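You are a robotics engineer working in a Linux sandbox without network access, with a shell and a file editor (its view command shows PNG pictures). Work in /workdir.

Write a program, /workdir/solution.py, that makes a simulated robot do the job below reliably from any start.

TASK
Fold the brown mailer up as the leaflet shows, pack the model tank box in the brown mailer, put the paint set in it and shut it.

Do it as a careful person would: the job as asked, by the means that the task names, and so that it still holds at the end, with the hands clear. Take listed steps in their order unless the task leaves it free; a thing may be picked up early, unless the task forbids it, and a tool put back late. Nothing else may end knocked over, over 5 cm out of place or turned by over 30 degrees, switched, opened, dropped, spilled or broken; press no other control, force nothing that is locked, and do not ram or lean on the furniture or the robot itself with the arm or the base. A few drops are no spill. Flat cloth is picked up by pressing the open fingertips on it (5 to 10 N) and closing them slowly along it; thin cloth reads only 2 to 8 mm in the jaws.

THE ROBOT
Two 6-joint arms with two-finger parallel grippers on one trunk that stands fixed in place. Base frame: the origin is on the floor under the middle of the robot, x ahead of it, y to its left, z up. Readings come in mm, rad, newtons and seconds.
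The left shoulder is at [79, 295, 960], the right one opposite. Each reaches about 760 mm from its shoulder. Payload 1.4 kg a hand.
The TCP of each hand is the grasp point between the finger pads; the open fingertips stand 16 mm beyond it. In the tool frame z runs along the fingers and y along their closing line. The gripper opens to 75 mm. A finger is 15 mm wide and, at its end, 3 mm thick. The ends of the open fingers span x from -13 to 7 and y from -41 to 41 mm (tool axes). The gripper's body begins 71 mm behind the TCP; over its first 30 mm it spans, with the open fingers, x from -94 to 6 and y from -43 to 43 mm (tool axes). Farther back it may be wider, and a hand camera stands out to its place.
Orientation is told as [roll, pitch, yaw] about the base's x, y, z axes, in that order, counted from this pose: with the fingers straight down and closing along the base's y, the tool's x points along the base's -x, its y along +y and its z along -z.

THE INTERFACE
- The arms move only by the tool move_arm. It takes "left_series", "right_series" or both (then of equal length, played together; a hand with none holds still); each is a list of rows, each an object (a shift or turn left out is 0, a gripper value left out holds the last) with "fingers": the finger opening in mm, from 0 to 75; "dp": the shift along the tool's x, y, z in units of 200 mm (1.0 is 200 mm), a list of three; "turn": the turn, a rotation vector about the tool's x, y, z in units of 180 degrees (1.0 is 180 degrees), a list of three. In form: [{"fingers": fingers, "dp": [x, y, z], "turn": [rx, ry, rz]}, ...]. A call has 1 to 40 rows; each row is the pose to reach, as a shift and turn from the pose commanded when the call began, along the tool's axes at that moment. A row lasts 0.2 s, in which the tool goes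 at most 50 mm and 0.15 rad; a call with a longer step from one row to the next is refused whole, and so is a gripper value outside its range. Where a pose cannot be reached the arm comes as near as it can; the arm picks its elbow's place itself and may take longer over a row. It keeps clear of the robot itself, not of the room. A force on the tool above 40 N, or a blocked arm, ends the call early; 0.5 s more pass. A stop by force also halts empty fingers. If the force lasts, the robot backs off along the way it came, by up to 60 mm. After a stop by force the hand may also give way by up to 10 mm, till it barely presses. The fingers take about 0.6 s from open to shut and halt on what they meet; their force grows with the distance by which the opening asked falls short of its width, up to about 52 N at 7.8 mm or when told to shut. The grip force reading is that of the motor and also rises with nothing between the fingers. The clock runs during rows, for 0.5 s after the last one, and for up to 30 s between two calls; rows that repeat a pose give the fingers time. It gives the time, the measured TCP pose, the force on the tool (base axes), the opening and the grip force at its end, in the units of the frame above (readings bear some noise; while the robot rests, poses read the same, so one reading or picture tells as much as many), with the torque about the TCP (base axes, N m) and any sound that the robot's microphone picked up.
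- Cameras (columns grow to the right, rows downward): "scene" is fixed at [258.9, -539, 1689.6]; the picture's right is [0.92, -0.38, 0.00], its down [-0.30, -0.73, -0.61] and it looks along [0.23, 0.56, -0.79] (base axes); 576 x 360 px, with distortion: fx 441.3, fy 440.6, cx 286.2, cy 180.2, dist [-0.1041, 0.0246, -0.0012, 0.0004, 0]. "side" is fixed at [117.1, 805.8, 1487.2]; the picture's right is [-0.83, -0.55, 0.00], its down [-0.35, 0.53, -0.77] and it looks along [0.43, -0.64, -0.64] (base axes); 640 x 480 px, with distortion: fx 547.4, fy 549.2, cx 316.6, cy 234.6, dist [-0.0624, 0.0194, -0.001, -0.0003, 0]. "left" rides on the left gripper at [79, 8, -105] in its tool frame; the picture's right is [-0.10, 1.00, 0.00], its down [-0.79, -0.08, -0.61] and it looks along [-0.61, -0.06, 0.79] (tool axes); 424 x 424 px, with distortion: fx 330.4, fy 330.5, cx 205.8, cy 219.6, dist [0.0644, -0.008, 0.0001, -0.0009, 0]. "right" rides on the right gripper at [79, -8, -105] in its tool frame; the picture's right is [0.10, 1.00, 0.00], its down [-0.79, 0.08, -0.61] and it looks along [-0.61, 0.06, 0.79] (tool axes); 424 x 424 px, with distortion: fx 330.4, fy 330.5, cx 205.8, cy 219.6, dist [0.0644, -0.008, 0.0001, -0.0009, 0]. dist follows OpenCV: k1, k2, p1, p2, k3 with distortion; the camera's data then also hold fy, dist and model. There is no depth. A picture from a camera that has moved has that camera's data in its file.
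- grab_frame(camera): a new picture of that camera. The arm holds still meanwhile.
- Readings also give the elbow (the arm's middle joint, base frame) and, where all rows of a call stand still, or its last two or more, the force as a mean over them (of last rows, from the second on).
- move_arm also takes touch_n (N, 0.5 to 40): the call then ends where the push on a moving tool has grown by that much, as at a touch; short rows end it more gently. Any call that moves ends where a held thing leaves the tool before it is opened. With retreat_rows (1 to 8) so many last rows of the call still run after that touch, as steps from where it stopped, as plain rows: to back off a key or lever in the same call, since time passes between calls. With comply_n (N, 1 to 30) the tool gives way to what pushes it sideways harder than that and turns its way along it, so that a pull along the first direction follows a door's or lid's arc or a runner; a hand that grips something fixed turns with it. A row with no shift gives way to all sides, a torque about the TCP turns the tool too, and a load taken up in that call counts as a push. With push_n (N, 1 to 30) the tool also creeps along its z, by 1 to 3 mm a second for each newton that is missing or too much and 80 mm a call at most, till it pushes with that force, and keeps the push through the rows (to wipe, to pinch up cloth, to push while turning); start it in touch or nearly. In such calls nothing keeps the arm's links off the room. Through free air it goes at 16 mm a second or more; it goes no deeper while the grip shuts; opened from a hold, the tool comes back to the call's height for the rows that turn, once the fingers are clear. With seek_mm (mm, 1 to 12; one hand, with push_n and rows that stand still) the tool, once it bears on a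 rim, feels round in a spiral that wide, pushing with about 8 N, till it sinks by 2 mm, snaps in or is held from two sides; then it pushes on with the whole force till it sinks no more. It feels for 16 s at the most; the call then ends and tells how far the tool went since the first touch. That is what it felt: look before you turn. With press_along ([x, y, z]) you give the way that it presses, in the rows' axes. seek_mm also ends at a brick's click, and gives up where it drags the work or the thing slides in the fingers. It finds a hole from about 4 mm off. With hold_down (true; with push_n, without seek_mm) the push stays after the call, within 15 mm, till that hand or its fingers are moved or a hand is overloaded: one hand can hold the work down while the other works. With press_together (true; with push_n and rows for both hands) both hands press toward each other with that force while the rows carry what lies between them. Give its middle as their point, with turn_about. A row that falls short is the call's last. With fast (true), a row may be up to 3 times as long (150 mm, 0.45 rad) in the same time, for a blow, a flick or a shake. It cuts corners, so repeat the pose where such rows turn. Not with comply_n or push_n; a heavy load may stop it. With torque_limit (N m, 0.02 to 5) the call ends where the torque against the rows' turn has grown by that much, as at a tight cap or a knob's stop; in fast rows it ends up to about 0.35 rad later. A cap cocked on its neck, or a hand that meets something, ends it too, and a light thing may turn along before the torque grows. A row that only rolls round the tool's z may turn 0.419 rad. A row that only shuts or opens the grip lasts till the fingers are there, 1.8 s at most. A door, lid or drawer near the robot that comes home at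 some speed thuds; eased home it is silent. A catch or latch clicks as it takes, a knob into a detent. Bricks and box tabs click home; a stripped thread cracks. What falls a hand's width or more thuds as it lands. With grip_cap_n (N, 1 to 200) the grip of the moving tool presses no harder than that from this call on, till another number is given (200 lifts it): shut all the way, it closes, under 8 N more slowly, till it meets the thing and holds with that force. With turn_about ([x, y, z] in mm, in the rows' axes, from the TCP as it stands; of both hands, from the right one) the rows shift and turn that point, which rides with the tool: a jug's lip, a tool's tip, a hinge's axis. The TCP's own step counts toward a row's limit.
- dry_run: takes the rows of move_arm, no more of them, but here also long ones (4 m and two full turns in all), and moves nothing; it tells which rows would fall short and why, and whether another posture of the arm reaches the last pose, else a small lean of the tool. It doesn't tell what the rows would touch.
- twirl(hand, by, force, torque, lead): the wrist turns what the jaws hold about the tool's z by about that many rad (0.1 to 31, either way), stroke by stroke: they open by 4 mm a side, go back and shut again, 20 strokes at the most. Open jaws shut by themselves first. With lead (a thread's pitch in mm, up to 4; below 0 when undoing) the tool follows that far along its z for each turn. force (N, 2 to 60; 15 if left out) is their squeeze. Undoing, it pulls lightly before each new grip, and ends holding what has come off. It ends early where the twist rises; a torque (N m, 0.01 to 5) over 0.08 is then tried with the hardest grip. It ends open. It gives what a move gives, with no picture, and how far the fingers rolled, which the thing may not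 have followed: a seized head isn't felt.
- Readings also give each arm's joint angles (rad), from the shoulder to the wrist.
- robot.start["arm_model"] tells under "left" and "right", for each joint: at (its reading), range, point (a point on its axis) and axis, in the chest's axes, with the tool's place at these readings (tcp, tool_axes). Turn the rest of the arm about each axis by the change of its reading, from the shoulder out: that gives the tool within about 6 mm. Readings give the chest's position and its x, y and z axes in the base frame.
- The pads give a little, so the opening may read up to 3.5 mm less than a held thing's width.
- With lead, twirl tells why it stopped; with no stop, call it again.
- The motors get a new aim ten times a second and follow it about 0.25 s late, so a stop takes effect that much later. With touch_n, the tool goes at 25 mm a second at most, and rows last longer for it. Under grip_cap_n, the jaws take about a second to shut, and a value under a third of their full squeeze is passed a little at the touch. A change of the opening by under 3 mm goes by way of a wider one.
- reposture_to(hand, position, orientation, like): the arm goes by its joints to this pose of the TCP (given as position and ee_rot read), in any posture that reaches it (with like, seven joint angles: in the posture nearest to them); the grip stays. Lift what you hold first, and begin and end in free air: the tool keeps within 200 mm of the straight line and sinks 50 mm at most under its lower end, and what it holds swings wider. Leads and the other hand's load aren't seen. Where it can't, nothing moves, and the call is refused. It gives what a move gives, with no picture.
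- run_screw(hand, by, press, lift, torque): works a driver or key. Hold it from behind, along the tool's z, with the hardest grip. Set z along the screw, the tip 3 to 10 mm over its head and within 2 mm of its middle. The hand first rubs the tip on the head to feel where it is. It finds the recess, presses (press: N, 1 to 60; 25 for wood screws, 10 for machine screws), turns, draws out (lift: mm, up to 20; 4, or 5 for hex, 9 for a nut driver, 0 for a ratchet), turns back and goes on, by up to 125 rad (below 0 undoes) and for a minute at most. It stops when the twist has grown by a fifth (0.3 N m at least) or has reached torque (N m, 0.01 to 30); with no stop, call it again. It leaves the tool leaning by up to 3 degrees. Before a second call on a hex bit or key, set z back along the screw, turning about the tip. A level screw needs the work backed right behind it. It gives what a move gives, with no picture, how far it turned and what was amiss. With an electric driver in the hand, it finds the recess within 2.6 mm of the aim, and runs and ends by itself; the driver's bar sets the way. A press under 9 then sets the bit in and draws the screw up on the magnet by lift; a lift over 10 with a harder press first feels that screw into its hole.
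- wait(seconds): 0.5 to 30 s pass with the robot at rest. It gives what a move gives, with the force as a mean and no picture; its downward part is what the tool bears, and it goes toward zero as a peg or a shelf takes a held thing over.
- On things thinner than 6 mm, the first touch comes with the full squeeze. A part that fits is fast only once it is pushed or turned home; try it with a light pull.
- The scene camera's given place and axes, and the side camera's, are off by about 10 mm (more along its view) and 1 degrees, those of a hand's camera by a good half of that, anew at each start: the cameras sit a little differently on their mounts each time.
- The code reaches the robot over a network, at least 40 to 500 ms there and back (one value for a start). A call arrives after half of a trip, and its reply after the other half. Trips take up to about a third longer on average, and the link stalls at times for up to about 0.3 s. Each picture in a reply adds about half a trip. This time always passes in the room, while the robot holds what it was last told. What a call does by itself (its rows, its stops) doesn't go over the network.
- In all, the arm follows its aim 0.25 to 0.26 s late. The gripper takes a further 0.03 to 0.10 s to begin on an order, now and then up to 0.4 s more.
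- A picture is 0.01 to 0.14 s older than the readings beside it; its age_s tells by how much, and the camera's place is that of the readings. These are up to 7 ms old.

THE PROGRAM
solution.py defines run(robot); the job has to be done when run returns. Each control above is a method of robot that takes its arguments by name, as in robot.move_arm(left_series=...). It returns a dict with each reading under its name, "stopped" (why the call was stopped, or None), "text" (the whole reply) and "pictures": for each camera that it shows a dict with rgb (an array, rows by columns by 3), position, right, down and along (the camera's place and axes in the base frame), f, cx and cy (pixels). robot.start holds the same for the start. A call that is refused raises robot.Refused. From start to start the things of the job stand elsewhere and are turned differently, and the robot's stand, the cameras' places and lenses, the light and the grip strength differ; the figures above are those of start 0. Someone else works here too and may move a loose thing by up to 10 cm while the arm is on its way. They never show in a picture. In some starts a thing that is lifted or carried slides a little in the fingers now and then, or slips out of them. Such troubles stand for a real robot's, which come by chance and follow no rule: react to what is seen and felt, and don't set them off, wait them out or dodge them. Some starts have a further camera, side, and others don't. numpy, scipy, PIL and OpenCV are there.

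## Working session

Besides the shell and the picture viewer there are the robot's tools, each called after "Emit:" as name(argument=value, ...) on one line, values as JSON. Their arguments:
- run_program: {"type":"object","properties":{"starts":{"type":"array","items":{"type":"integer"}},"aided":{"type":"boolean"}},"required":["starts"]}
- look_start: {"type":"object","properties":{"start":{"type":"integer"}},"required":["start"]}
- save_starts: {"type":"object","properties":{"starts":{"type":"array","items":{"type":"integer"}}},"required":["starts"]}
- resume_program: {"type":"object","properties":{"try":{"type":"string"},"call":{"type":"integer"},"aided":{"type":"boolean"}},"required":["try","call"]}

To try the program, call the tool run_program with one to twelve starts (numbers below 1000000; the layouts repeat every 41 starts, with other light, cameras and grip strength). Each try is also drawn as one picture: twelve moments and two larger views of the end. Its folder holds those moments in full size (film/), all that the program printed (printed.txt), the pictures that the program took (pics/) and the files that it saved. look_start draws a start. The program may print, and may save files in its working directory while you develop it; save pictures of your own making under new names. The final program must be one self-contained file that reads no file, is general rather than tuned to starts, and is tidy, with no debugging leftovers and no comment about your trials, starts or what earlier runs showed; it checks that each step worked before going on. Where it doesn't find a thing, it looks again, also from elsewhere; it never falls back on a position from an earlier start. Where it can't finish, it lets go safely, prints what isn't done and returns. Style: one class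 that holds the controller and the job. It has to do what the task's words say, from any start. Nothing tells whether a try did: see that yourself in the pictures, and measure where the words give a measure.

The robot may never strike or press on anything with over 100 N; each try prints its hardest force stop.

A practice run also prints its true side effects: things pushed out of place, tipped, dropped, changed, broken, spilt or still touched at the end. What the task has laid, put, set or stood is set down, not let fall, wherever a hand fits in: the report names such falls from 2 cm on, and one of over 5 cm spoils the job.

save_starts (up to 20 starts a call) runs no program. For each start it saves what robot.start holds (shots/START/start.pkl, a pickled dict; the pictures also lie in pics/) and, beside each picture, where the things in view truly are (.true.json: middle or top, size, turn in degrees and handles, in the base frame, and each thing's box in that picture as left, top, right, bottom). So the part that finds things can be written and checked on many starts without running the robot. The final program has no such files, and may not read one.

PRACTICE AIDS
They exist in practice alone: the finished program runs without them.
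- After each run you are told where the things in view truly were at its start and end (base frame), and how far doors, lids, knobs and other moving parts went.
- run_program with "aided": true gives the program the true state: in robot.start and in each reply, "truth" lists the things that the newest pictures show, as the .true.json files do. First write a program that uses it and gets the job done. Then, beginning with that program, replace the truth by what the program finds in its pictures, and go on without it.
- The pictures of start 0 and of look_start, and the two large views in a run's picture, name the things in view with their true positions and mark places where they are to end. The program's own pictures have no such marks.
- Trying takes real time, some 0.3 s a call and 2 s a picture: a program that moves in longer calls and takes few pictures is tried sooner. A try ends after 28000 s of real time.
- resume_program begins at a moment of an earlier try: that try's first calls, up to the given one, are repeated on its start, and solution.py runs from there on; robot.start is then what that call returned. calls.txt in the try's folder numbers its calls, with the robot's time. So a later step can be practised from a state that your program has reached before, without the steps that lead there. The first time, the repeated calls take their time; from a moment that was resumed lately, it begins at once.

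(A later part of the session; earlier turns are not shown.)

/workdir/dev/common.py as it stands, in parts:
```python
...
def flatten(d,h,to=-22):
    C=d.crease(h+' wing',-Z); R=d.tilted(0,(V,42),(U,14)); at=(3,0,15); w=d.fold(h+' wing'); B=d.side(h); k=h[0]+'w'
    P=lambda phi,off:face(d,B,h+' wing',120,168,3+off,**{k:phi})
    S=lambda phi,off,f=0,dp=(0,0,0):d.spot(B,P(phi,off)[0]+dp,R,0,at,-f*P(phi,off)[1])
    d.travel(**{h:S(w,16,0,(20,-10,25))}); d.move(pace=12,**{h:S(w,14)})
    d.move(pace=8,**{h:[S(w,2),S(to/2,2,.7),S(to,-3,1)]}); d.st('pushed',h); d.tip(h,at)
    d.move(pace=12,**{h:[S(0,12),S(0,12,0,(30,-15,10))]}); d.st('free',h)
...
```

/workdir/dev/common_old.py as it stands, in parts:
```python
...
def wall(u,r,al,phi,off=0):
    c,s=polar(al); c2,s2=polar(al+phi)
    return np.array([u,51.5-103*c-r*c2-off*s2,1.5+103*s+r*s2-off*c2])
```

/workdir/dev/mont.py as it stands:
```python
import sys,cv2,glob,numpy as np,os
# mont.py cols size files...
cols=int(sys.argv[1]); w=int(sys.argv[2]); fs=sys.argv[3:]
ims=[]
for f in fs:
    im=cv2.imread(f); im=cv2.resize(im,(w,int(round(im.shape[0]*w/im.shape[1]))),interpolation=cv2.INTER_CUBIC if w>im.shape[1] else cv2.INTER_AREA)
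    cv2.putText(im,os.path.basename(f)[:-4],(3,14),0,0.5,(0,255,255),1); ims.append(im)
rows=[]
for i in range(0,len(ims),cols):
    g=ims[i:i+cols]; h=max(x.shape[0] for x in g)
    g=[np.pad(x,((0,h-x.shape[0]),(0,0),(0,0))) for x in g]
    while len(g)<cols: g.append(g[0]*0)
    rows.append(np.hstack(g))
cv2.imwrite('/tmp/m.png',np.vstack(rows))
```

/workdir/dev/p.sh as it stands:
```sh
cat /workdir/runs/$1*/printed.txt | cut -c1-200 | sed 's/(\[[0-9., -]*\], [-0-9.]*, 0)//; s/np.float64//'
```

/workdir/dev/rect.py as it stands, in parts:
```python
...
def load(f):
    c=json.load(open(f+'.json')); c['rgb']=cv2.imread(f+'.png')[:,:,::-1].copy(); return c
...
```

Emit:
resume_program(try="054_start6", call=287, aided=true)

```text
start 6: the program ran to its end; ended at 463 s after 49 calls; force stops 0; side effects: mailer is still touched; mailer front is still touched; picture: runs/055_start6/film.png
truly, at the start (base frame, mm): brown mailer middle [359.0, -21.0, 751.0], turned -83.0 degrees; model tank box middle [369.0, 354.0, 760.0], turned -59.0 degrees; brown mailer inside top [363.0, -20.0, 753.0], turned -83.0 degrees; paint set middle [631.0, -86.0, 758.0], turned -169.0 degrees; brown mailer left wall top middle [342.0, 131.0, 751.0], turned to -0.0 degrees (shut 90.0, open 0.0); brown mailer right front ear middle [292.0, -137.0, 751.0], turned to -0.0 degrees (shut 90.0, open 0.0); brown mailer left inner wall middle [338.0, 164.0, 751.0], turned to -0.0 degrees (shut 90.0, open 0.0); brown mailer left outer wall middle [346.0, 97.0, 751.0], turned to 0.0 degrees (shut 90.0, open 0.0); brown mailer right outer wall middle [373.0, -139.0, 751.0], turned to 0.0 degrees (shut 90.0, open 0.0); brown mailer left front ear middle [267.0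, 77.0, 751.0], turned to -0.0 degrees (shut 90.0, open 0.0); brown mailer front wall middle [278.0, -30.0, 751.0], turned to 0.0 degrees (shut 90.0, open 0.0); brown mailer right wall top middle [377.0, -173.0, 751.0], turned to -0.0 degrees (shut 90.0, open 0.0); brown mailer right inner wall middle [381.0, -206.0, 751.0], turned to -0.0 degrees (shut 90.0, open 0.0); brown mailer left back ear middle [427.0, 95.0, 751.0], turned to 0.0 degrees (shut 90.0, open 0.0); brown mailer right back ear middle [452.0, -119.0, 751.0], turned to 0.0 degrees (shut 90.0, open 0.0); brown mailer back wall middle [441.0, -12.0, 751.0], turned to -0.0 degrees (shut 90.0, open 0.0)
truly, at the end (base frame, mm): brown mailer middle [387.0, -12.0, 751.0], turned -91.0 degrees; model tank box middle [369.0, 354.0, 760.0], turned -59.0 degrees; brown mailer inside top [391.0, -12.0, 753.0], turned -91.0 degrees; paint set middle [660.0, -132.0, 758.0], turned -156.0 degrees; brown mailer left wall top middle [391.0, 141.0, 752.0], turned to 0.1 degrees (shut 90.0, open 0.0); brown mailer left outer wall middle [390.0, 107.0, 752.0], turned to 0.1 degrees (shut 90.0, open 0.0); brown mailer right outer wall middle [384.0, -131.0, 752.0], turned to 0.1 degrees (shut 90.0, open 0.0); brown mailer left front ear middle [352.0, 72.0, 785.0], turned to 95.0 degrees (shut 90.0, open 0.0); brown mailer left inner wall middle [391.0, 174.0, 754.0], turned to 5.0 degrees (shut 90.0, open 0.0); brown mailer right front ear middle [316.0, -115.0, 777.0], turned to -26.6 degrees (shut 90.0, open 0.0); brown mailer front wall middle [328.0, -10.0, 781.0], turned to 76.1 degrees (shut 90.0, open 0.0); brown mailer left back ear middle [441.0, 94.0, 781.0], turned to 11.3 degrees (shut 90.0, open 0.0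); brown mailer right back ear middle [446.0, -120.0, 779.0], turned to -14.0 degrees (shut 90.0, open 0.0); brown mailer back wall middle [443.0, -13.0, 782.0], turned to 80.9 degrees (shut 90.0, open 0.0); brown mailer right wall top middle [384.0, -165.0, 752.0], turned to -0.6 degrees (shut 90.0, open 0.0); brown mailer left lid wing middle [440.0, 74.0, 864.0], turned to 62.4 degrees (shut 90.0, open 0.0)
truly, parts that move: brown mailer left wall top turns from 90 (shut) to 0 (open) degrees: -0 at the start, -2.7 to 0.4 on the way, 0.1 at the end; brown mailer right front ear turns from 90 (shut) to 0 (open) degrees: -0 at the start, -27.2 to -0 on the way, -26.6 at the end; brown mailer left inner wall turns from 90 (shut) to 0 (open) degrees: -0 at the start, -0 to 5.5 on the way, 5 at the end; brown mailer left outer wall turns from 90 (shut) to 0 (open) degrees: 0 at the start, -0.4 to 2.5 on the way, 0.1 at the end; brown mailer right outer wall turns from 90 (shut) to 0 (open) degrees: 0 at the start, 0 to 0.2 on the way, 0.1 at the end; brown mailer left front ear turns from 90 (shut) to 0 (open) degrees: -0 at the start, -27.2 to 172 on the way, 95 at the end; brown mailer front wall turns from 90 (shut) to 0 (open) degrees: 0 at the start, 0 to 109.1 on the way, 76.1 at the end; brown mailer right wall top turns from 90 (shut) to 0 (open) degrees: -0 at the start, -0.7 to -0 on the way, -0.6 at the end
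 lt=-1.2 li=4.8 lw=39.7 rfe=-27.1 rbe=-14.0 rw=20.2
  TXT 312 the right forearm leant on something, up to 4 N
     ear 95 left tip [116.7  46.7  28.8] miss [28.7 27.  13.8] rot [ 4.6 -2.4 -4.8] F [10.3  3.1  3.3] op 0.0 0.0
[313 t438]  ([397.0, -8.0, 751.0], -95.0, 0) front=77.0 back=97.0 lbe=20.5 li=4.8 lw=71.2 rfe=-27.1 rbe=-14.0 rw=20.2
     ear 150 left tip [84.3 73.9 36.3] miss [31.4 39.3 21.3] rot [ 7.4 -2.6 -5.3] F [10.3 -0.9  4.8] op 0.0 0.1
[315 t440]  ([403.0, -19.0, 751.0], -101.0, 0) front=77.0 back=94.4 lbe=31.4 li=4.9 lw=108.4 rfe=-27.1 rbe=-14.0 rw=20.2
     ear 165 left tip [79.4 83.  36.6] miss [31.9 39.4 21.6] rot [ 7.2 -2.6 -5.9] F [ 9.5 -0.7  4.1] op 0.0 0.2
[317 t441]  ([405.0, -22.0, 751.0], -104.0, 0) front=77.0 back=93.1 lbe=31.1 li=4.9 lw=112.1 rfe=-27.1 rbe=-14.0 rw=20.2
     ear last left tip [72.2 90.  38.1] miss [26.8 39.8 23.1] rot [ 7.3 -2.1 -5.1] F [6.3 0.3 3. ] op 0.0 0.0
[319 t443]  ([406.0, -23.0, 751.0], -104.0, 0) front=77.0 back=90.1 lbe=13.4 li=4.9 lw=121.9 rfe=-27.1 rbe=-14.0 rw=20.2
[321 t446] free ([387.0, -12.0, 751.0], -92.0, 0) front=76.2 back=85.1 lbe=12.1 li=5.0 lw=64.6 rfe=-27.1 rbe=-14.0 rw=18.5
     ear 35 left tip [119.5 -36.4  16.9] miss [-2.8 -0.8  1.9] rot [0.3 0.7 0.6] F [ 0.8 -4.   0.9] op 0.0 0.1
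[326 t453]  ([388.0, -12.0, 751.0], -92.0, 0) front=76.3 back=84.9 lfe=49.4 lbe=11.3 li=5.0 rfe=-26.5 rbe=-14.0 rw=18.5
     ear 95 left tip [ 87.1 -19.5  13.9] miss [-0.9 -4.  -1. ] rot [-0.5  0.1  0.2] F [ 1.8 -2.1  0. ] op 0.0 0.1
[328 t455]  ([388.0, -12.0, 751.0], -92.0, 0) front=76.3 back=84.4 lfe=101.0 lbe=11.3 li=5.0 lw=64.5 rfe=-26.5 rbe=-14.0
     ear 150 left tip [ 52.6 -37.8  12.2] miss [-0.2 -6.7 -2.8] rot [-1.3 -0.1  0.5] F [ 0.3  6.1 -2.5] op 0.0 0.0
[330 t457]  ([388.0, -12.0, 751.0], -92.0, 0) front=76.3 back=82.1 lfe=158.9 lbe=11.3 lw=64.6 rfe=-26.5 rbe=-14.0 rw=18.5
     ear 165 left tip [ 49.8 -46.7  11. ] miss [ 2.3 -6.1 -4. ] rot [-1.3 -0.6 -0.1] F [ 0.6  3.8 -1.7] op 0.0 0.0
[332 t458]  ([388.0, -12.0, 751.0], -92.0, 0) front=76.3 back=82.1 lfe=172.0 lbe=11.3 rfe=-26.5 rbe=-14.0 ri=12.3 rw=18.5
     ear last left tip [ 49.2 -48.5  12.3] miss [ 3.7 -0.8 -2.7] rot [ 0.3 -0.7 -0.4] F [ 1.4  4.4 -1.6] op 0.0 0.0
[334 t459]  ([387.0, -12.0, 751.0], -91.0, 0) front=76.1 back=82.0 lfe=172.0 lbe=11.3 rfe=-26.7 rbe=-14.0 ri=12.3 rw=18.5
[336 t463] free ([387.0, -12.0, 751.0], -91.0, 0) front=76.1 back=80.9 lfe=95.0 lbe=11.3 li=5.0 lw=62.4 rfe=-26.6 rbe=-14.0
== checkpoint e call 336
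real s 146
```

```bash
cd /workdir && sh dev/p.sh 055 | head -24; ls runs/055*/pics/*.png; python dev/mont.py 4 400 $(ls runs/055*/pics/*.png | head -12)
```

```text
[291 t403] nudged  front=109.1 back=84.7 lfe=-27.2 lbe=-14.7 lt=-2.7 li=2.9 rfe=-27.2 rbe=-14.7 rw=20.2
      right tip [ 56.1 -15.5  45.2] miss [ 1.1 -0.3 -1.9] rot [ 0.2 -0.2 -0.1] F [ 0.3  4.  -0.2] op 0.1 40.3
[293 t405] free  front=87.3 lfe=-27.2 lbe=-14.7 lt=-2.7 li=2.9 lw=11.3 rfe=-27.2 rw=20.2
     hold right tip [46.4 -3.   7. ] miss [-1.6  1.  -0. ] rot [0.4 0.9 0.2] F [-1.5  1.3  7.6] op 44.0 0.0
[299 t416] held  front=79.4 back=82.6 lfe=-27.2 lbe=-14.7 rfe=-27.2 rbe=-14.7 ri=12.3 rw=20.2
[303 t423] pushed  front=79.4 back=66.3 lid=-0.9 tuck=-1.0 lbe=-14.0 lw=8.8 rfe=-27.1 rbe=-14.0 ri=12.3 rw=20.2
      left tip [114.6  85.8 116. ] miss [-1.7  1.6  1.4] rot [0.7 0.1 0.1] F [ 0.4 -7.7 -1.2] op 0.0 0.0
[305 t425] free  front=79.4 back=66.6 lid=-0.9 lbe=-14.0 lt=-1.3 lw=8.9 rfe=-27.1 rbe=-14.0 ri=12.3 rw=20.2
== checkpoint f call 305
  TXT 306 the left forearm leant on something, up to 11 N
  TXT 307 the left forearm leant on something, up to 15 N
  TXT 308 the left forearm leant on something, up to 15 N
  TXT 309 the left forearm leant on something, up to 20 N
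  TXT 310 the left forearm leant on something, up to 19 N
     ear 35 left tip [124.5  41.8  17.5] miss [2.2 3.1 2.5] rot [ 0.1  0.5 -0.7] F [2.4 5.5 0. ] op 0.0 0.1
[311 t436]   front=77.5 back=96.5 lbe=3.8 lt=-1.2 li=4.8 lw=39.7 rfe=-27.1 rbe=-14.0 rw=20.2
  TXT 312 the right forearm leant on something, up to 4 N
     ear 95 left tip [116.7  46.7  28.8] miss [28.7 27.  13.8] rot [ 4.6 -2.4 -4.8] F [10.3  3.1  3.3] op 0.0 0.0
[313 t438]   front=77.0 back=97.0 lbe=20.5 li=4.8 lw=71.2 rfe=-27.1 rbe=-14.0 rw=20.2
     ear 150 left tip [84.3 73.9 36.3] miss [31.4 39.3 21.3] rot [ 7.4 -2.6 -5.3] F [10.3 -0.9  4.8] op 0.0 0.1
[315 t440]   front=77.0 back=94.4 lbe=31.4 li=4.9 lw=108.4 rfe=-27.1 rbe=-14.0 rw=20.2
     ear 165 left tip [79.4 83.  36.6] miss [31.9 39.4 21.6] rot [ 7.2 -2.6 -5.9] F [ 9.5 -0.7  4.1] op 0.0 0.2
[317 t441]   front=77.0 back=93.1 lbe=31.1 li=4.9 lw=112.1 rfe=-27.1 rbe=-14.0 rw=20.2
     ear last left tip [72.2 90.  38.1] miss [26.8 39.8 23.1] rot [ 7.3 -2.1 -5.1] F [6.3 0.3 3. ] op 0.0 0.0
runs/055_start6/pics/336_side.png
runs/055_start6/pics/340_right.png
runs/055_start6/pics/342_right.png
runs/055_start6/pics/349_right.png
runs/055_start6/pics/353_left.png
runs/055_start6/pics/355_left.png
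runs/055_start6/pics/362_left.png
runs/055_start6/pics/364_left.png
runs/055_start6/pics/366_left.png
runs/055_start6/pics/368_left.png
runs/055_start6/pics/370_left.png
runs/055_start6/pics/372_left.png
runs/055_start6/pics/377_left.png
runs/055_start6/pics/379_left.png
runs/055_start6/pics/382_left.png
runs/055_start6/pics/384_left.png
runs/055_start6/pics/386_left.png
runs/055_start6/pics/388_left.png
```

View /tmp/m.png

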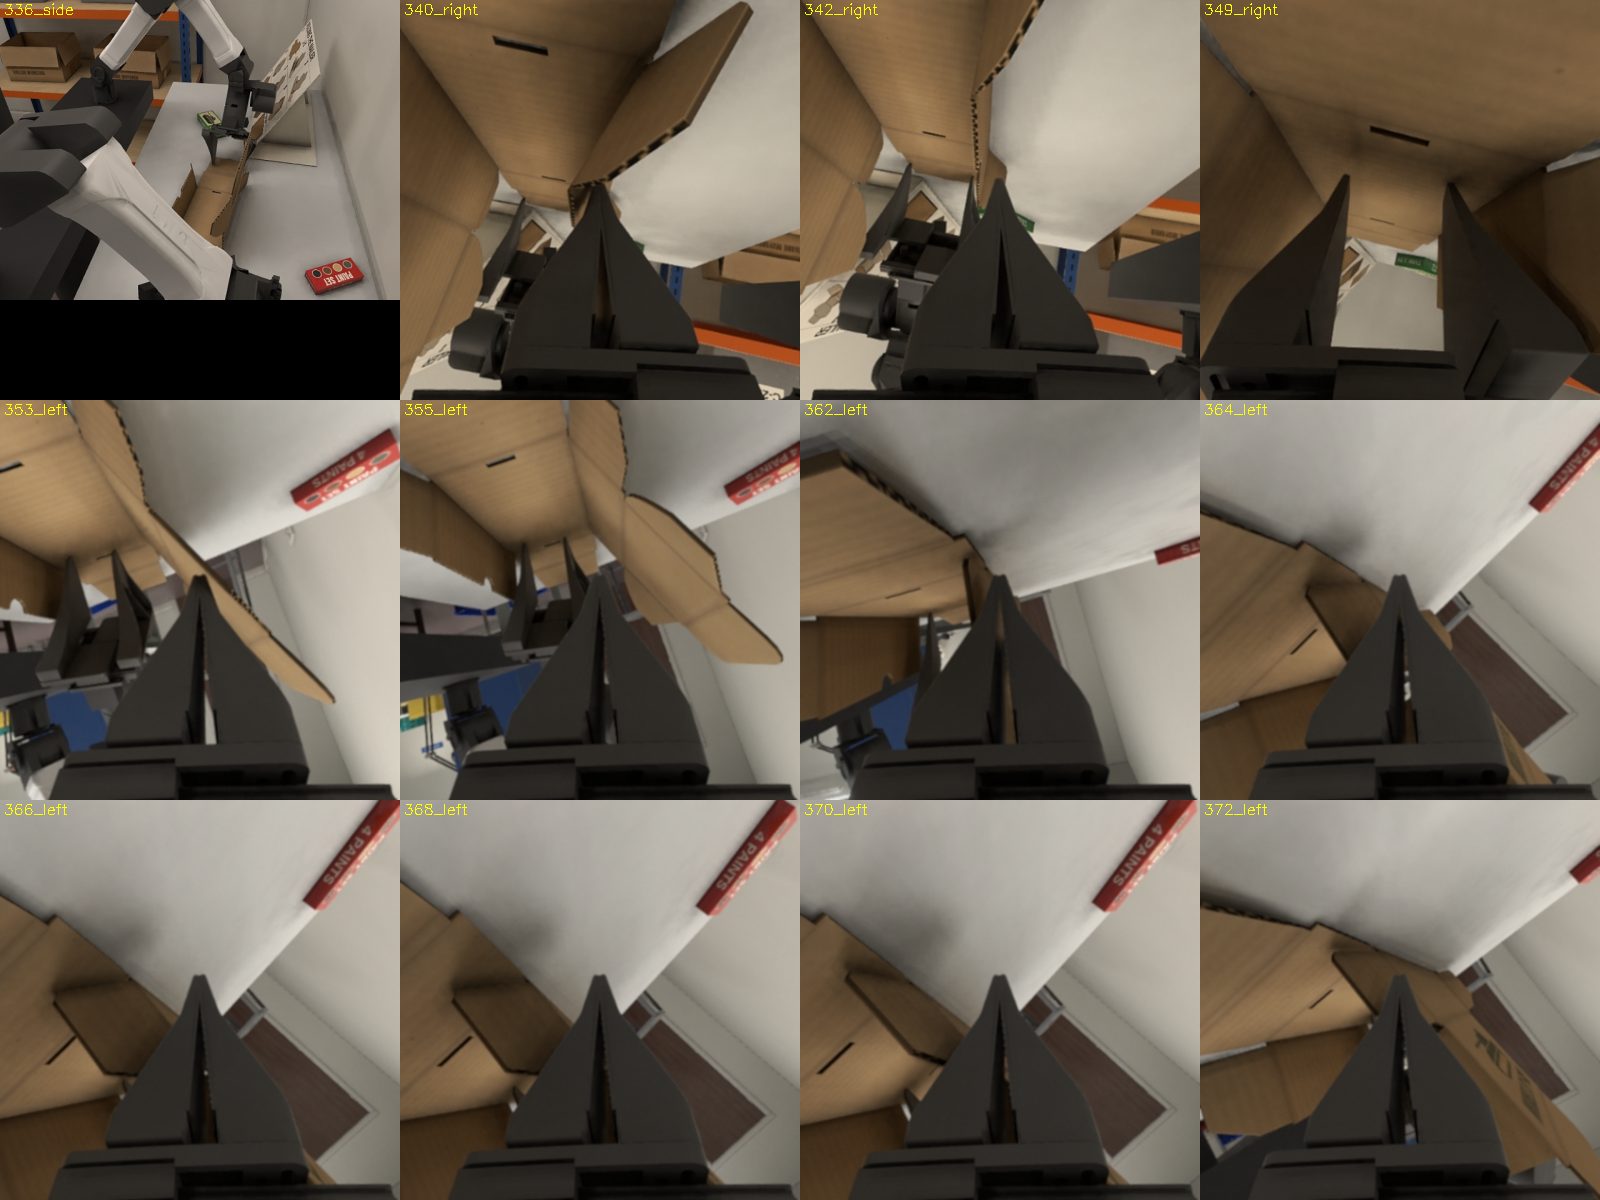

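```bash
cd /workdir
python - <<'EOF'
import json,glob
seen={}
for n in range(41):
    for f in glob.glob(f'/workdir/shots/{n}/pics/*.true.json'):
        j=json.load(open(f)); 
        ts=j if isinstance(j,list) else j.get('things',j)
        for t in ts:
            seen.setdefault(n,{})[t['name']]=t
for n,T in seen.items():
    l=[t for k,t in T.items() if 'leaflet' in k]
    m=T.get('brown mailer'); tk=T.get('model tank box'); p=T.get('paint set')
    f=lambda t:(t['centre'][:2],t['yaw']) if t else None
    print(n,[(t['centre'],t.get('size'),t.get('yaw'),t.get('tilt')) for t in l],f(m),f(tk),f(p))
print(set(k for T in seen.values() for k in T if 'brown' not in k))
EOF
```

```text
0 [([661.0, 434.0, 883.0], [420.0, 193.0, 265.0], -89.0, 0)] ([451.0, -37.0], -124.0) ([397.0, 373.0], -110.0) ([744.0, -78.0], 180.0)
1 [] ([441.0, 35.0], -84.0) ([449.0, 315.0], -140.0) ([556.0, -229.0], -12.0)
2 [] ([356.0, -88.0], -91.0) ([424.0, 237.0], -168.0) ([584.0, -287.0], -34.0)
3 [] ([349.0, -78.0], -59.0) ([423.0, 310.0], -158.0) ([614.0, -260.0], -13.0)
4 [([621.0, 332.0, 883.0], [420.0, 193.0, 265.0], -93.0, 0)] ([454.0, -48.0], -87.0) ([373.0, 231.0], 65.0) ([659.0, -290.0], 70.0)
5 [] ([470.0, -118.0], -70.0) ([468.0, 260.0], -98.0) ([662.0, -249.0], 88.0)
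6 [] ([359.0, -21.0], -83.0) ([369.0, 354.0], -59.0) ([631.0, -86.0], -169.0)
7 [] ([444.0, 130.0], -117.0) ([403.0, 473.0], -8.0) ([569.0, -124.0], -10.0)
8 [] ([349.0, 1.0], -99.0) ([409.0, 294.0], -100.0) ([493.0, -244.0], 148.0)
9 [] ([456.0, 76.0], -101.0) ([555.0, 393.0], -166.0) ([767.0, -129.0], 140.0)
10 [] ([328.0, -25.0], -118.0) ([384.0, 339.0], 44.0) ([599.0, -282.0], -118.0)
11 [] ([391.0, 108.0], -103.0) ([483.0, 381.0], -79.0) ([536.0, -116.0], 102.0)
12 [([665.0, 378.0, 883.0], [420.0, 193.0, 265.0], -86.0, 0)] ([363.0, -13.0], -88.0) ([434.0, 338.0], 78.0) ([593.0, -220.0], 4.0)
13 [] ([471.0, -92.0], -74.0) ([521.0, 225.0], -25.0) ([644.0, -257.0], 29.0)
14 [] ([458.0, 8.0], -67.0) ([633.0, 314.0], -71.0) ([773.0, -122.0], 55.0)
15 [] ([352.0, -45.0], -82.0) ([354.0, 335.0], 98.0) ([644.0, -171.0], 157.0)
16 [([605.0, 436.0, 883.0], [420.0, 193.0, 265.0], -91.0, 0)] ([387.0, 73.0], -100.0) ([291.0, 315.0], 15.0) ([561.0, -141.0], 175.0)
17 [([635.0, 336.0, 883.0], [420.0, 193.0, 265.0], -87.0, 0)] ([345.0, -36.0], -87.0) ([398.0, 228.0], 156.0) ([651.0, -258.0], 27.0)
18 [] ([483.0, -31.0], 14.0) ([381.0, 296.0], -120.0) ([682.0, -157.0], 89.0)
19 [] ([419.0, -96.0], -88.0) ([452.0, 211.0], 92.0) ([593.0, -261.0], 10.0)
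20 [] ([353.0, 33.0], -95.0) ([427.0, 425.0], -105.0) ([647.0, -105.0], 141.0)
21 [] ([466.0, 30.0], 14.0) ([483.0, 345.0], -40.0) ([528.0, -206.0], 119.0)
22 [] ([470.0, -41.0], -77.0) ([453.0, 366.0], 20.0) ([648.0, -216.0], 38.0)
23 [([683.0, 263.0, 883.0], [420.0, 193.0, 265.0], -87.0, 0)] ([367.0, -165.0], -83.0) ([512.0, 138.0], 85.0) ([607.0, -278.0], 28.0)
24 [] ([417.0, 3.0], -70.0) ([519.0, 394.0], -165.0) ([603.0, -148.0], 140.0)
25 [([645.0, 435.0, 883.0], [420.0, 193.0, 265.0], -90.0, 0)] ([330.0, 101.0], -98.0) ([378.0, 413.0], 142.0) ([457.0, -197.0], 173.0)
26 [([580.0, 418.0, 883.0], [420.0, 193.0, 265.0], -97.0, 0)] ([336.0, 17.0], -71.0) ([270.0, 345.0], -109.0) ([478.0, -173.0], -99.0)
27 [([631.0, 339.0, 883.0], [420.0, 193.0, 265.0], -89.0, 0)] ([312.0, -88.0], -83.0) ([442.0, 224.0], -57.0) ([496.0, -279.0], 17.0)
28 [] ([321.0, 99.0], -81.0) ([403.0, 352.0], -113.0) ([583.0, -114.0], 66.0)
29 [] ([502.0, 38.0], 67.0) ([522.0, 400.0], 42.0) ([778.0, -221.0], 106.0)
30 [([625.0, 371.0, 883.0], [420.0, 193.0, 265.0], -85.0, 0)] ([289.0, 29.0], -111.0) ([376.0, 435.0], -77.0) ([573.0, -122.0], -64.0)
31 [] ([452.0, 117.0], -95.0) ([474.0, 398.0], 135.0) ([605.0, -96.0], 8.0)
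32 [] ([367.0, -10.0], -92.0) ([440.0, 268.0], -35.0) ([568.0, -231.0], -57.0)
33 [] ([305.0, 57.0], -99.0) ([446.0, 275.0], -77.0) ([481.0, -174.0], -151.0)
34 [] ([411.0, -54.0], -78.0) ([521.0, 312.0], 136.0) ([679.0, -205.0], -18.0)
35 [] ([354.0, -37.0], -105.0) ([408.0, 240.0], -61.0) ([419.0, -288.0], 33.0)
36 [] ([421.0, -121.0], -85.0) ([446.0, 348.0], 60.0) ([650.0, -277.0], 6.0)
37 [] ([462.0, -80.0], -56.0) ([450.0, 283.0], -81.0) ([669.0, -209.0], -153.0)
38 [] ([396.0, 11.0], 150.0) ([373.0, 271.0], 12.0) ([514.0, -253.0], -61.0)
39 [] ([486.0, 66.0], -101.0) ([392.0, 362.0], 78.0) ([750.0, -150.0], 178.0)
40 [([625.0, 312.0, 883.0], [420.0, 193.0, 265.0], -86.0, 0)] ([379.0, -60.0], -82.0) ([448.0, 194.0], -66.0) ([546.0, -227.0], -6.0)
{'paint set', 'mailer leaflet', 'model tank box'}
```

```bash
cd /workdir
grep -n "def drag" -A22 dev/common_old.py; cat dev/s1.py | head -40; for i in 2 3 4 5 6; do echo "--- s$i"; cat dev/s$i.py; done; sh dev/p.sh 034 | head -50
```

```text
33:def drag(d,target,L=9):
34-    now=d.box(); c=now[:3,3]
35-    dy=np.degrees(rotvec(target[:3,:3]@now[:3,:3].T))[2]
36-    h='left' if c[1]+target[1,3]>0 else 'right'
37-    way=(d.arms[h]['points'][0]-(c+target[:3,3])/2)*SIDE[h]
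38-    b=np.degrees(np.arctan2(way[1],way[0]))-dy/2
39-    R=d.tilted(0,(V,15)); at=(5,0,15.3); F=np.array((0,0,-L))
40-    B0=frame(turn(Z,b),c); B1=frame(turn(Z,b+dy),target[:3,3]); p=np.array([0,0,3.])
41-    d.travel(**{h:d.spot(h,(0,0,25),R,75,at,base=B0)})
42-    p[2]+=d.land(h,d.spot(h,p,R,75,at,F,base=B0)); d.tip(h,at,'press',B0)
43-    pull=B1[:3,:3].T@unit(B1[:3,3]-c)*[SIDE[h],1,1]*0.45*L
44-    for k in range(3):
45-        d.move(pace=15,rest=1,**{h:d.spot(h,p,R,75,at,F+pull,base=B1)}); d.tip(h,at,'dragged',B1)
46-        miss=carry(inverse(B1)@d.tool(h),at)*[SIDE[h],1,0]
47-        if np.linalg.norm(miss)<5: break
48-        pull=pull-0.12*miss
49-    d.leave(h,d.here(h,(0,0,30))); d.place(target,10)
50-    return h
51-def wall(u,r,al,phi,off=0):
52-    c,s=polar(al); c2,s2=polar(al+phi)
53-    return np.array([u,51.5-103*c-r*c2-off*s2,1.5+103*s+r*s2-off*c2])
def drag(d,target):
    now=d.box(); c=now[:3,3]
    dy=np.degrees(rotvec(target[:3,:3]@now[:3,:3].T))[2]
    h='left' if c[1]+target[1,3]>0 else 'right'
    way=(d.arms[h]['points'][0]-(c+target[:3,3])/2)*SIDE[h]
    b=np.degrees(np.arctan2(way[1],way[0]))-dy/2
    R=d.tilted(0,(V,15)); at=(5,0,14.5); F=np.array((0,0,-7.))
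    B0=frame(turn(Z,b),c); B1=frame(turn(Z,b+dy),target[:3,3])
    d.travel(**{h:d.spot(h,(0,0,25),R,75,at,base=B0)}); d.settle(h); d.tip(h,at,'above',B0)
    d.land(h,d.spot(h,(0,0,3),R,75,at,F,base=B0)); d.tip(h,at,'press',B0)
    way=B1[:3,:3].T@unit(B1[:3,3]-c)*[SIDE[h],1,1]
    for k in (0,1,2,3):
        d.move(pace=15,rest=1,**{h:d.spot(h,(0,0,3),R,75,at,F+way*k*1.2,base=B1)}); d.tip(h,at,'dragged',B1)
    d.leave(h,d.here(h,(0,0,30))); d.place(target,10)
    return h
def lookflat(d,h):
    d.travel(**{h:d.spot(h,(70,0,110),d.tilted(0,(V,10),(U,15)),75)})
    n=d.fit(d.snap(h),(40,25,15,8,5,3,3)); print('fit',n,d.state[POSE][3:],np.degrees(d.state[38]))
def script(d):
    if MOCK: d.place(frame(turn(Z,-83),(359,-21,750)),20)
    d.sync(20); d.calibrate()
    print(np.degrees(d.state[:12]),d.state[15:18],d.state[21:24],d.state[POSE][3:],np.degrees(d.state[38]))
    d.park('left','right'); d.save('cal0')
    h=drag(d,frame(turn(Z,-90),(400,0,750))); lookflat(d,h); d.st('dragged','side')
    d.save('cal')
    h='right'
    R=d.tilted(0,(V,35),(U,3)); at=(5,-37.5,14.5); p=np.array([40,-43,3.])
    d.travel(**{h:d.spot(h,p+[0,0,20],R,75,at)}); d.settle(h); d.tip(h,at,'above'); d.snap(h)
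    d.land(h,d.spot(h,p,R,75,at,push=(0,0,-12))); d.tip(h,at,'press'); d.snap(h)
    g=d.grip(h,0,cap=8); d.tip(h,at,'shut'); d.st('shut',h)
    if MOCK: g=69
    at=(5,-g/2,14.5)
    for a in (10,25,40):
        d.move(**{h:d.spot(h,p,d.tilted(0,(V,35),(U,-a)),0,at,push=(0,0,-12))}); d.tip(h,at,f'roll{a}'); d.st('roll',h)
    d.st('','side')
    d.grip(h,75); d.leave(h,d.here(h,(0,0,50))); d.st('free',h)
    d.save('f1')
--- s2
def script(d):
    A,B='left','right'
    for k in range(2):
        h=drag(d,frame(turn(Z,-90),(425,-20,750)))
        d.travel(**{h:d.spot(h,(70,0,110),d.tilted(0,(V,10),(U,15)),75)}); d.fit(d.snap(h),(40,25,15,8,5,3,3)); d.st('dragged')
    d.park(B); lookflat(d,A); d.save('placed')
    pinch(d,A,(30,-43,3),-1,35,(36,),cap=9); d.st('free',A); d.sync()
    if MOCK: d.expect('front',12,1)
    lookflat(d,A); d.save('f1')
--- s3
def script(d):
    A,B='left','right'
    
    RB=d.tilted(0,(V,30),(U,5)); at=(5,0,15.3)
    d.travel(**{B:d.spot(B,(70,92,25),RB,0,at)}); d.land(B,d.spot(B,(70,92,3),RB,0,at,push=(0,0,-9))); d.tip(B,at,'hold')
    a0=d.fold('front'); lean=16; u=28; pitch=22; R=d.tilted(0,(V,pitch),(U,lean)); top=90-lean
    down=np.array([0,np.sin(np.radians(lean)),-np.cos(np.radians(lean))])
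    depth=min(25,(wall(u,60.3,0,a0,1.5)[2]-2)/-down[2]); ao=lambda g:(5,g/2,15.3)
    P=lambda a,dd=depth:wall(u,60.3,0,a,1.5)+dd*down
    d.travel(**{A:d.spot(A,P(a0)+[0,-10,22],R,60,ao(60))})
    d.move(pace=10,**{A:d.spot(A,P(a0)+[0,-7,0],R,60,ao(60))}); d.settle(A); d.tip(A,ao(60),'before')
    d.move(pace=6,**{A:[d.spot(A,P(a0),R,60,ao(60))]+[d.spot(A,P(a),R,60,ao(60),push=(0,2,0)) for a in np.linspace(a0,top,6)]}); d.tip(A,ao(60),'arc'); d.st('arc',A)
    d.move(pace=10,**{A:[d.spot(A,P(top,30),R,60,ao(60))]+[d.spot(A,P(top,30),R,g,ao(g)) for g in (45,30,15)]+[d.spot(A,P(top,30),R,0,ao(3))]},cap=200); d.grip(A,0); d.tip(A,ao(3),'firm'); d.st('firm',A)
    S=lambda al,phi,F=0:d.spot(A,wall(u,30.3,al,phi),d.tilted(0,(V,pitch),(U,90-al-phi)),0,at,push=(0,0,-F))
    d.move(**{A:[S(al,phi) for al,phi in ((15,60),(30,48),(45,37))]}); d.st('lift','side')
    d.move(**{A:[S(al,phi) for al,phi in ((60,26),(75,15))]}); d.st('lift','side'); d.tip(A,at,'top'); d.tip(B,at,'hold')
    d.leave(B,d.spot(B,(130,100,60),RB,0,at)); d.park(B)
    d.move(**{A:[S(al,phi) for al,phi in ((60,26),(45,40),(30,55),(15,72),(0,90))]}); d.st('down','side')
    d.place(frame(turn(Z,-80),(395,0,750)),3); d.expect('back',45,5)
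    d.move(**{A:[S(0,90)]+[S(0,phi,3) for phi in (100,110,120)]}); d.st('bent','side')
    d.move(**{A:[S(0,phi) for phi in (105,90)]}); d.grip(A,40); d.leave(A,d.here(A,(0,0,50))); d.st('free','side'); d.sync()
    d.save('f2')
--- s4
def script(d):
    A,B='right','left'; d.st('',A); d.sync()
    hold(d,B,40,-10)
    C=d.crease('right wing',-X); a=-12; g=45; R=rot(20,-50); e=flap(a,53,d.fold('right wing'),1.5); print(e)
    S=lambda v,z,g=g,o=None:d.spot(C,(a,v,z),R,g if o is None else o,outer(g))
    d.travel(**{A:S(63,28)}); d.move(pace=10,**{A:S(60,5)}); d.settle(A); d.tip(A,outer(g),'before',C)
    for v,z in ((46,5),(44,12),(35,16),(24,18),(24,24)):
        d.move(pace=6,**{A:S(v,z)}); d.tip(A,outer(g),'',C); d.st('',A)
    d.move(pace=8,cap=200,**{A:[S(24,24,20),S(24,24,3,0)]}); g=d.grip(A,0); d.tip(A,outer(3),'firm',C); d.st('f','side'); d.sync()
    if g<0.5: raise Trouble('empty')
    if MOCK: setf(d,rw=40)
    d.save('w2')
    follow(d,A,'right wing',[dict(back=b,lid=0) for b in (10,20,30,40)],pace=15); d.st('up','side'); d.tip(A)
    for b,l in ((42,-10),(48,-20),(58,-32),(70,-45),(90,-60),(105,-70),(120,-80)):
        follow(d,A,'right wing',[dict(back=b,lid=l)],pace=10); d.st(f'{b} {l}','side'); d.tip(A)
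    follow(d,A,'right wing',[dict(back=105,lid=-65),dict(back=90,lid=-50)],pace=10); d.grip(A,30); d.st('free','side')
--- s5
def script(d):
    A,B='right','left'; d.sync(); d.park(A,B)
    for k in range(2):
        pinch(d,A,d.crease('right wing',-X),-12,53,40,40); d.sync()
    pinch(d,A,d.crease('right inner',-X),-25,60,25,36,back=8); d.sync(); d.park(A)
    pinch(d,B,d.crease('left wing',-X),-12,53,40,40,cap=14); d.sync()
    pinch(d,B,d.crease('left inner',-X),-25,60,25,36,back=8,cap=14); d.sync(); d.park(B)
    d.save('w1')
--- s6
def script(d):
    A,B='right','left'; d.st('',A); d.sync(); d.park(A)
    for k in range(3):
        pinch(d,B,d.crease('front',Y),35,60.3,35,36,cap=12,back=8); d.sync()
        if MOCK: setf(d,front=10)
        if d.fold('front')>6: break
    hold(d,A,45,8,pitch=38,g=66)
    d.save('f1')
    raise_wall(d,B,d.crease('front',Y),38,d.fold('front'),108,pitch=35,lean=12); d.sync(); d.tip(A,(5,0,15.3))
    d.park(B); unhold(d,A); d.save('f2')
     press 4.7 right tip [ -8.6 -10.4  -1. ] miss [ 3.4  2.6 -5.6] rot [ 1.6 -0.1  1. ] F [-1.7 -1.8 12.1] op 74.7 0.2
     shut right tip [-9.4 -8.9 -0.6] miss [ 2.6  2.8 -5.2] rot [ 1.4 -0.5  0.1] F [ 1.9  0.8 13. ] op 61.5 7.4
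     rolled right tip [-11.8  -7.8   2.1] miss [ 0.2  1.1 -5.9] rot [ 1.2  0.7 -0.4] F [-0.  -0.5 12. ] op 51.0 0.1
[38 t54] rolled  rw=5.4
[41 t57] pinched   rw=5.4
     press 4.7 right tip [-7.  -9.4  0.2] miss [ 5.   3.6 -4.4] rot [ 1.6 -0.4  0.6] F [ 3.7  0.4 12.8] op 74.8 0.0
     shut right tip [-7.5 -7.8  0.4] miss [ 4.5  3.3 -4.1] rot [ 1.3 -0.7  0.1] F [ 3.   1.6 15.1] op 60.2 8.2
     rolled right tip [-12.   -5.8   1.7] miss [-0.   3.4 -6.1] rot [ 0.9  0.5 -0.5] F [ 3.3  2.3 13. ] op 50.3 0.1
[50 t68] rolled  rw=12.5
[53 t71] pinched   rw=12.5
     press 4.8 right tip [-21.   -6.3   2.2] miss [ 3.9  1.7 -2.5] rot [ 1.3 -0.3  1.3] F [-0.3 -2.3 10.9] op 74.6 0.0
     shut right tip [-21.5  -2.8   1.9] miss [ 3.5  4.1 -2.8] rot [ 1.3 -0.4  0.5] F [ 0.2  0.6 11.7] op 63.8 12.0
     rolled right tip [-22.   -3.5   3.5] miss [ 3.   2.8 -2.5] rot [ 1.  -0.3 -0. ] F [ 1.7  1.8 13.3] op 59.6 6.2
[61 t83] rolled  rt=8.4 ri=33.8 rw=12.5
[64 t86] pinched   ri=11.7 rw=12.5
     press 4.5 left tip [ -8.1 -10.8  -0.1] miss [ 3.9  2.1 -4.6] rot [ 1.6 -0.   0.7] F [-0.9 -0.4 11.7] op 74.9 0.0
     shut left tip [-7.4 -9.1 -1.3] miss [ 4.6  5.1 -5.9] rot [ 1.7 -0.5  0.4] F [ 2.9  2.7 15.3] op 66.3 10.7
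     rolled left tip [-10.9  -5.4   1. ] miss [ 1.1  1.9 -8.3] rot [1.  0.1 0.1] F [ 1.9  5.6 12.6] op 51.5 0.1
[73 t100] rolled  lw=10.1 ri=11.7 rw=12.5
[76 t103] pinched   lw=10.1 ri=11.7 rw=12.5
     press 5.3 left tip [-22.4  -5.1   3.2] miss [ 2.6  2.9 -2.1] rot [1.2 0.  0.9] F [ 0.2 -2.  11.5] op 74.7 0.0
     shut left tip [-22.2  -3.7   2.5] miss [ 2.8  5.5 -2.8] rot [ 1.5 -0.7  0.8] F [ 2.   1.5 15.7] op 68.5 11.1
     rolled left tip [-22.1   1.4   4.7] miss [ 2.9  4.1 -4.4] rot [ 1.3 -0.7  0.4] F [ 0.3  2.4 10.7] op 55.4 3.9
[85 t117] rolled  lt=4.4 li=35.4 lw=10.1 ri=11.7
[88 t120] pinched   lt=-1.0 li=9.9 lw=10.1 ri=11.7
== checkpoint w1 call 89
real s 158
```

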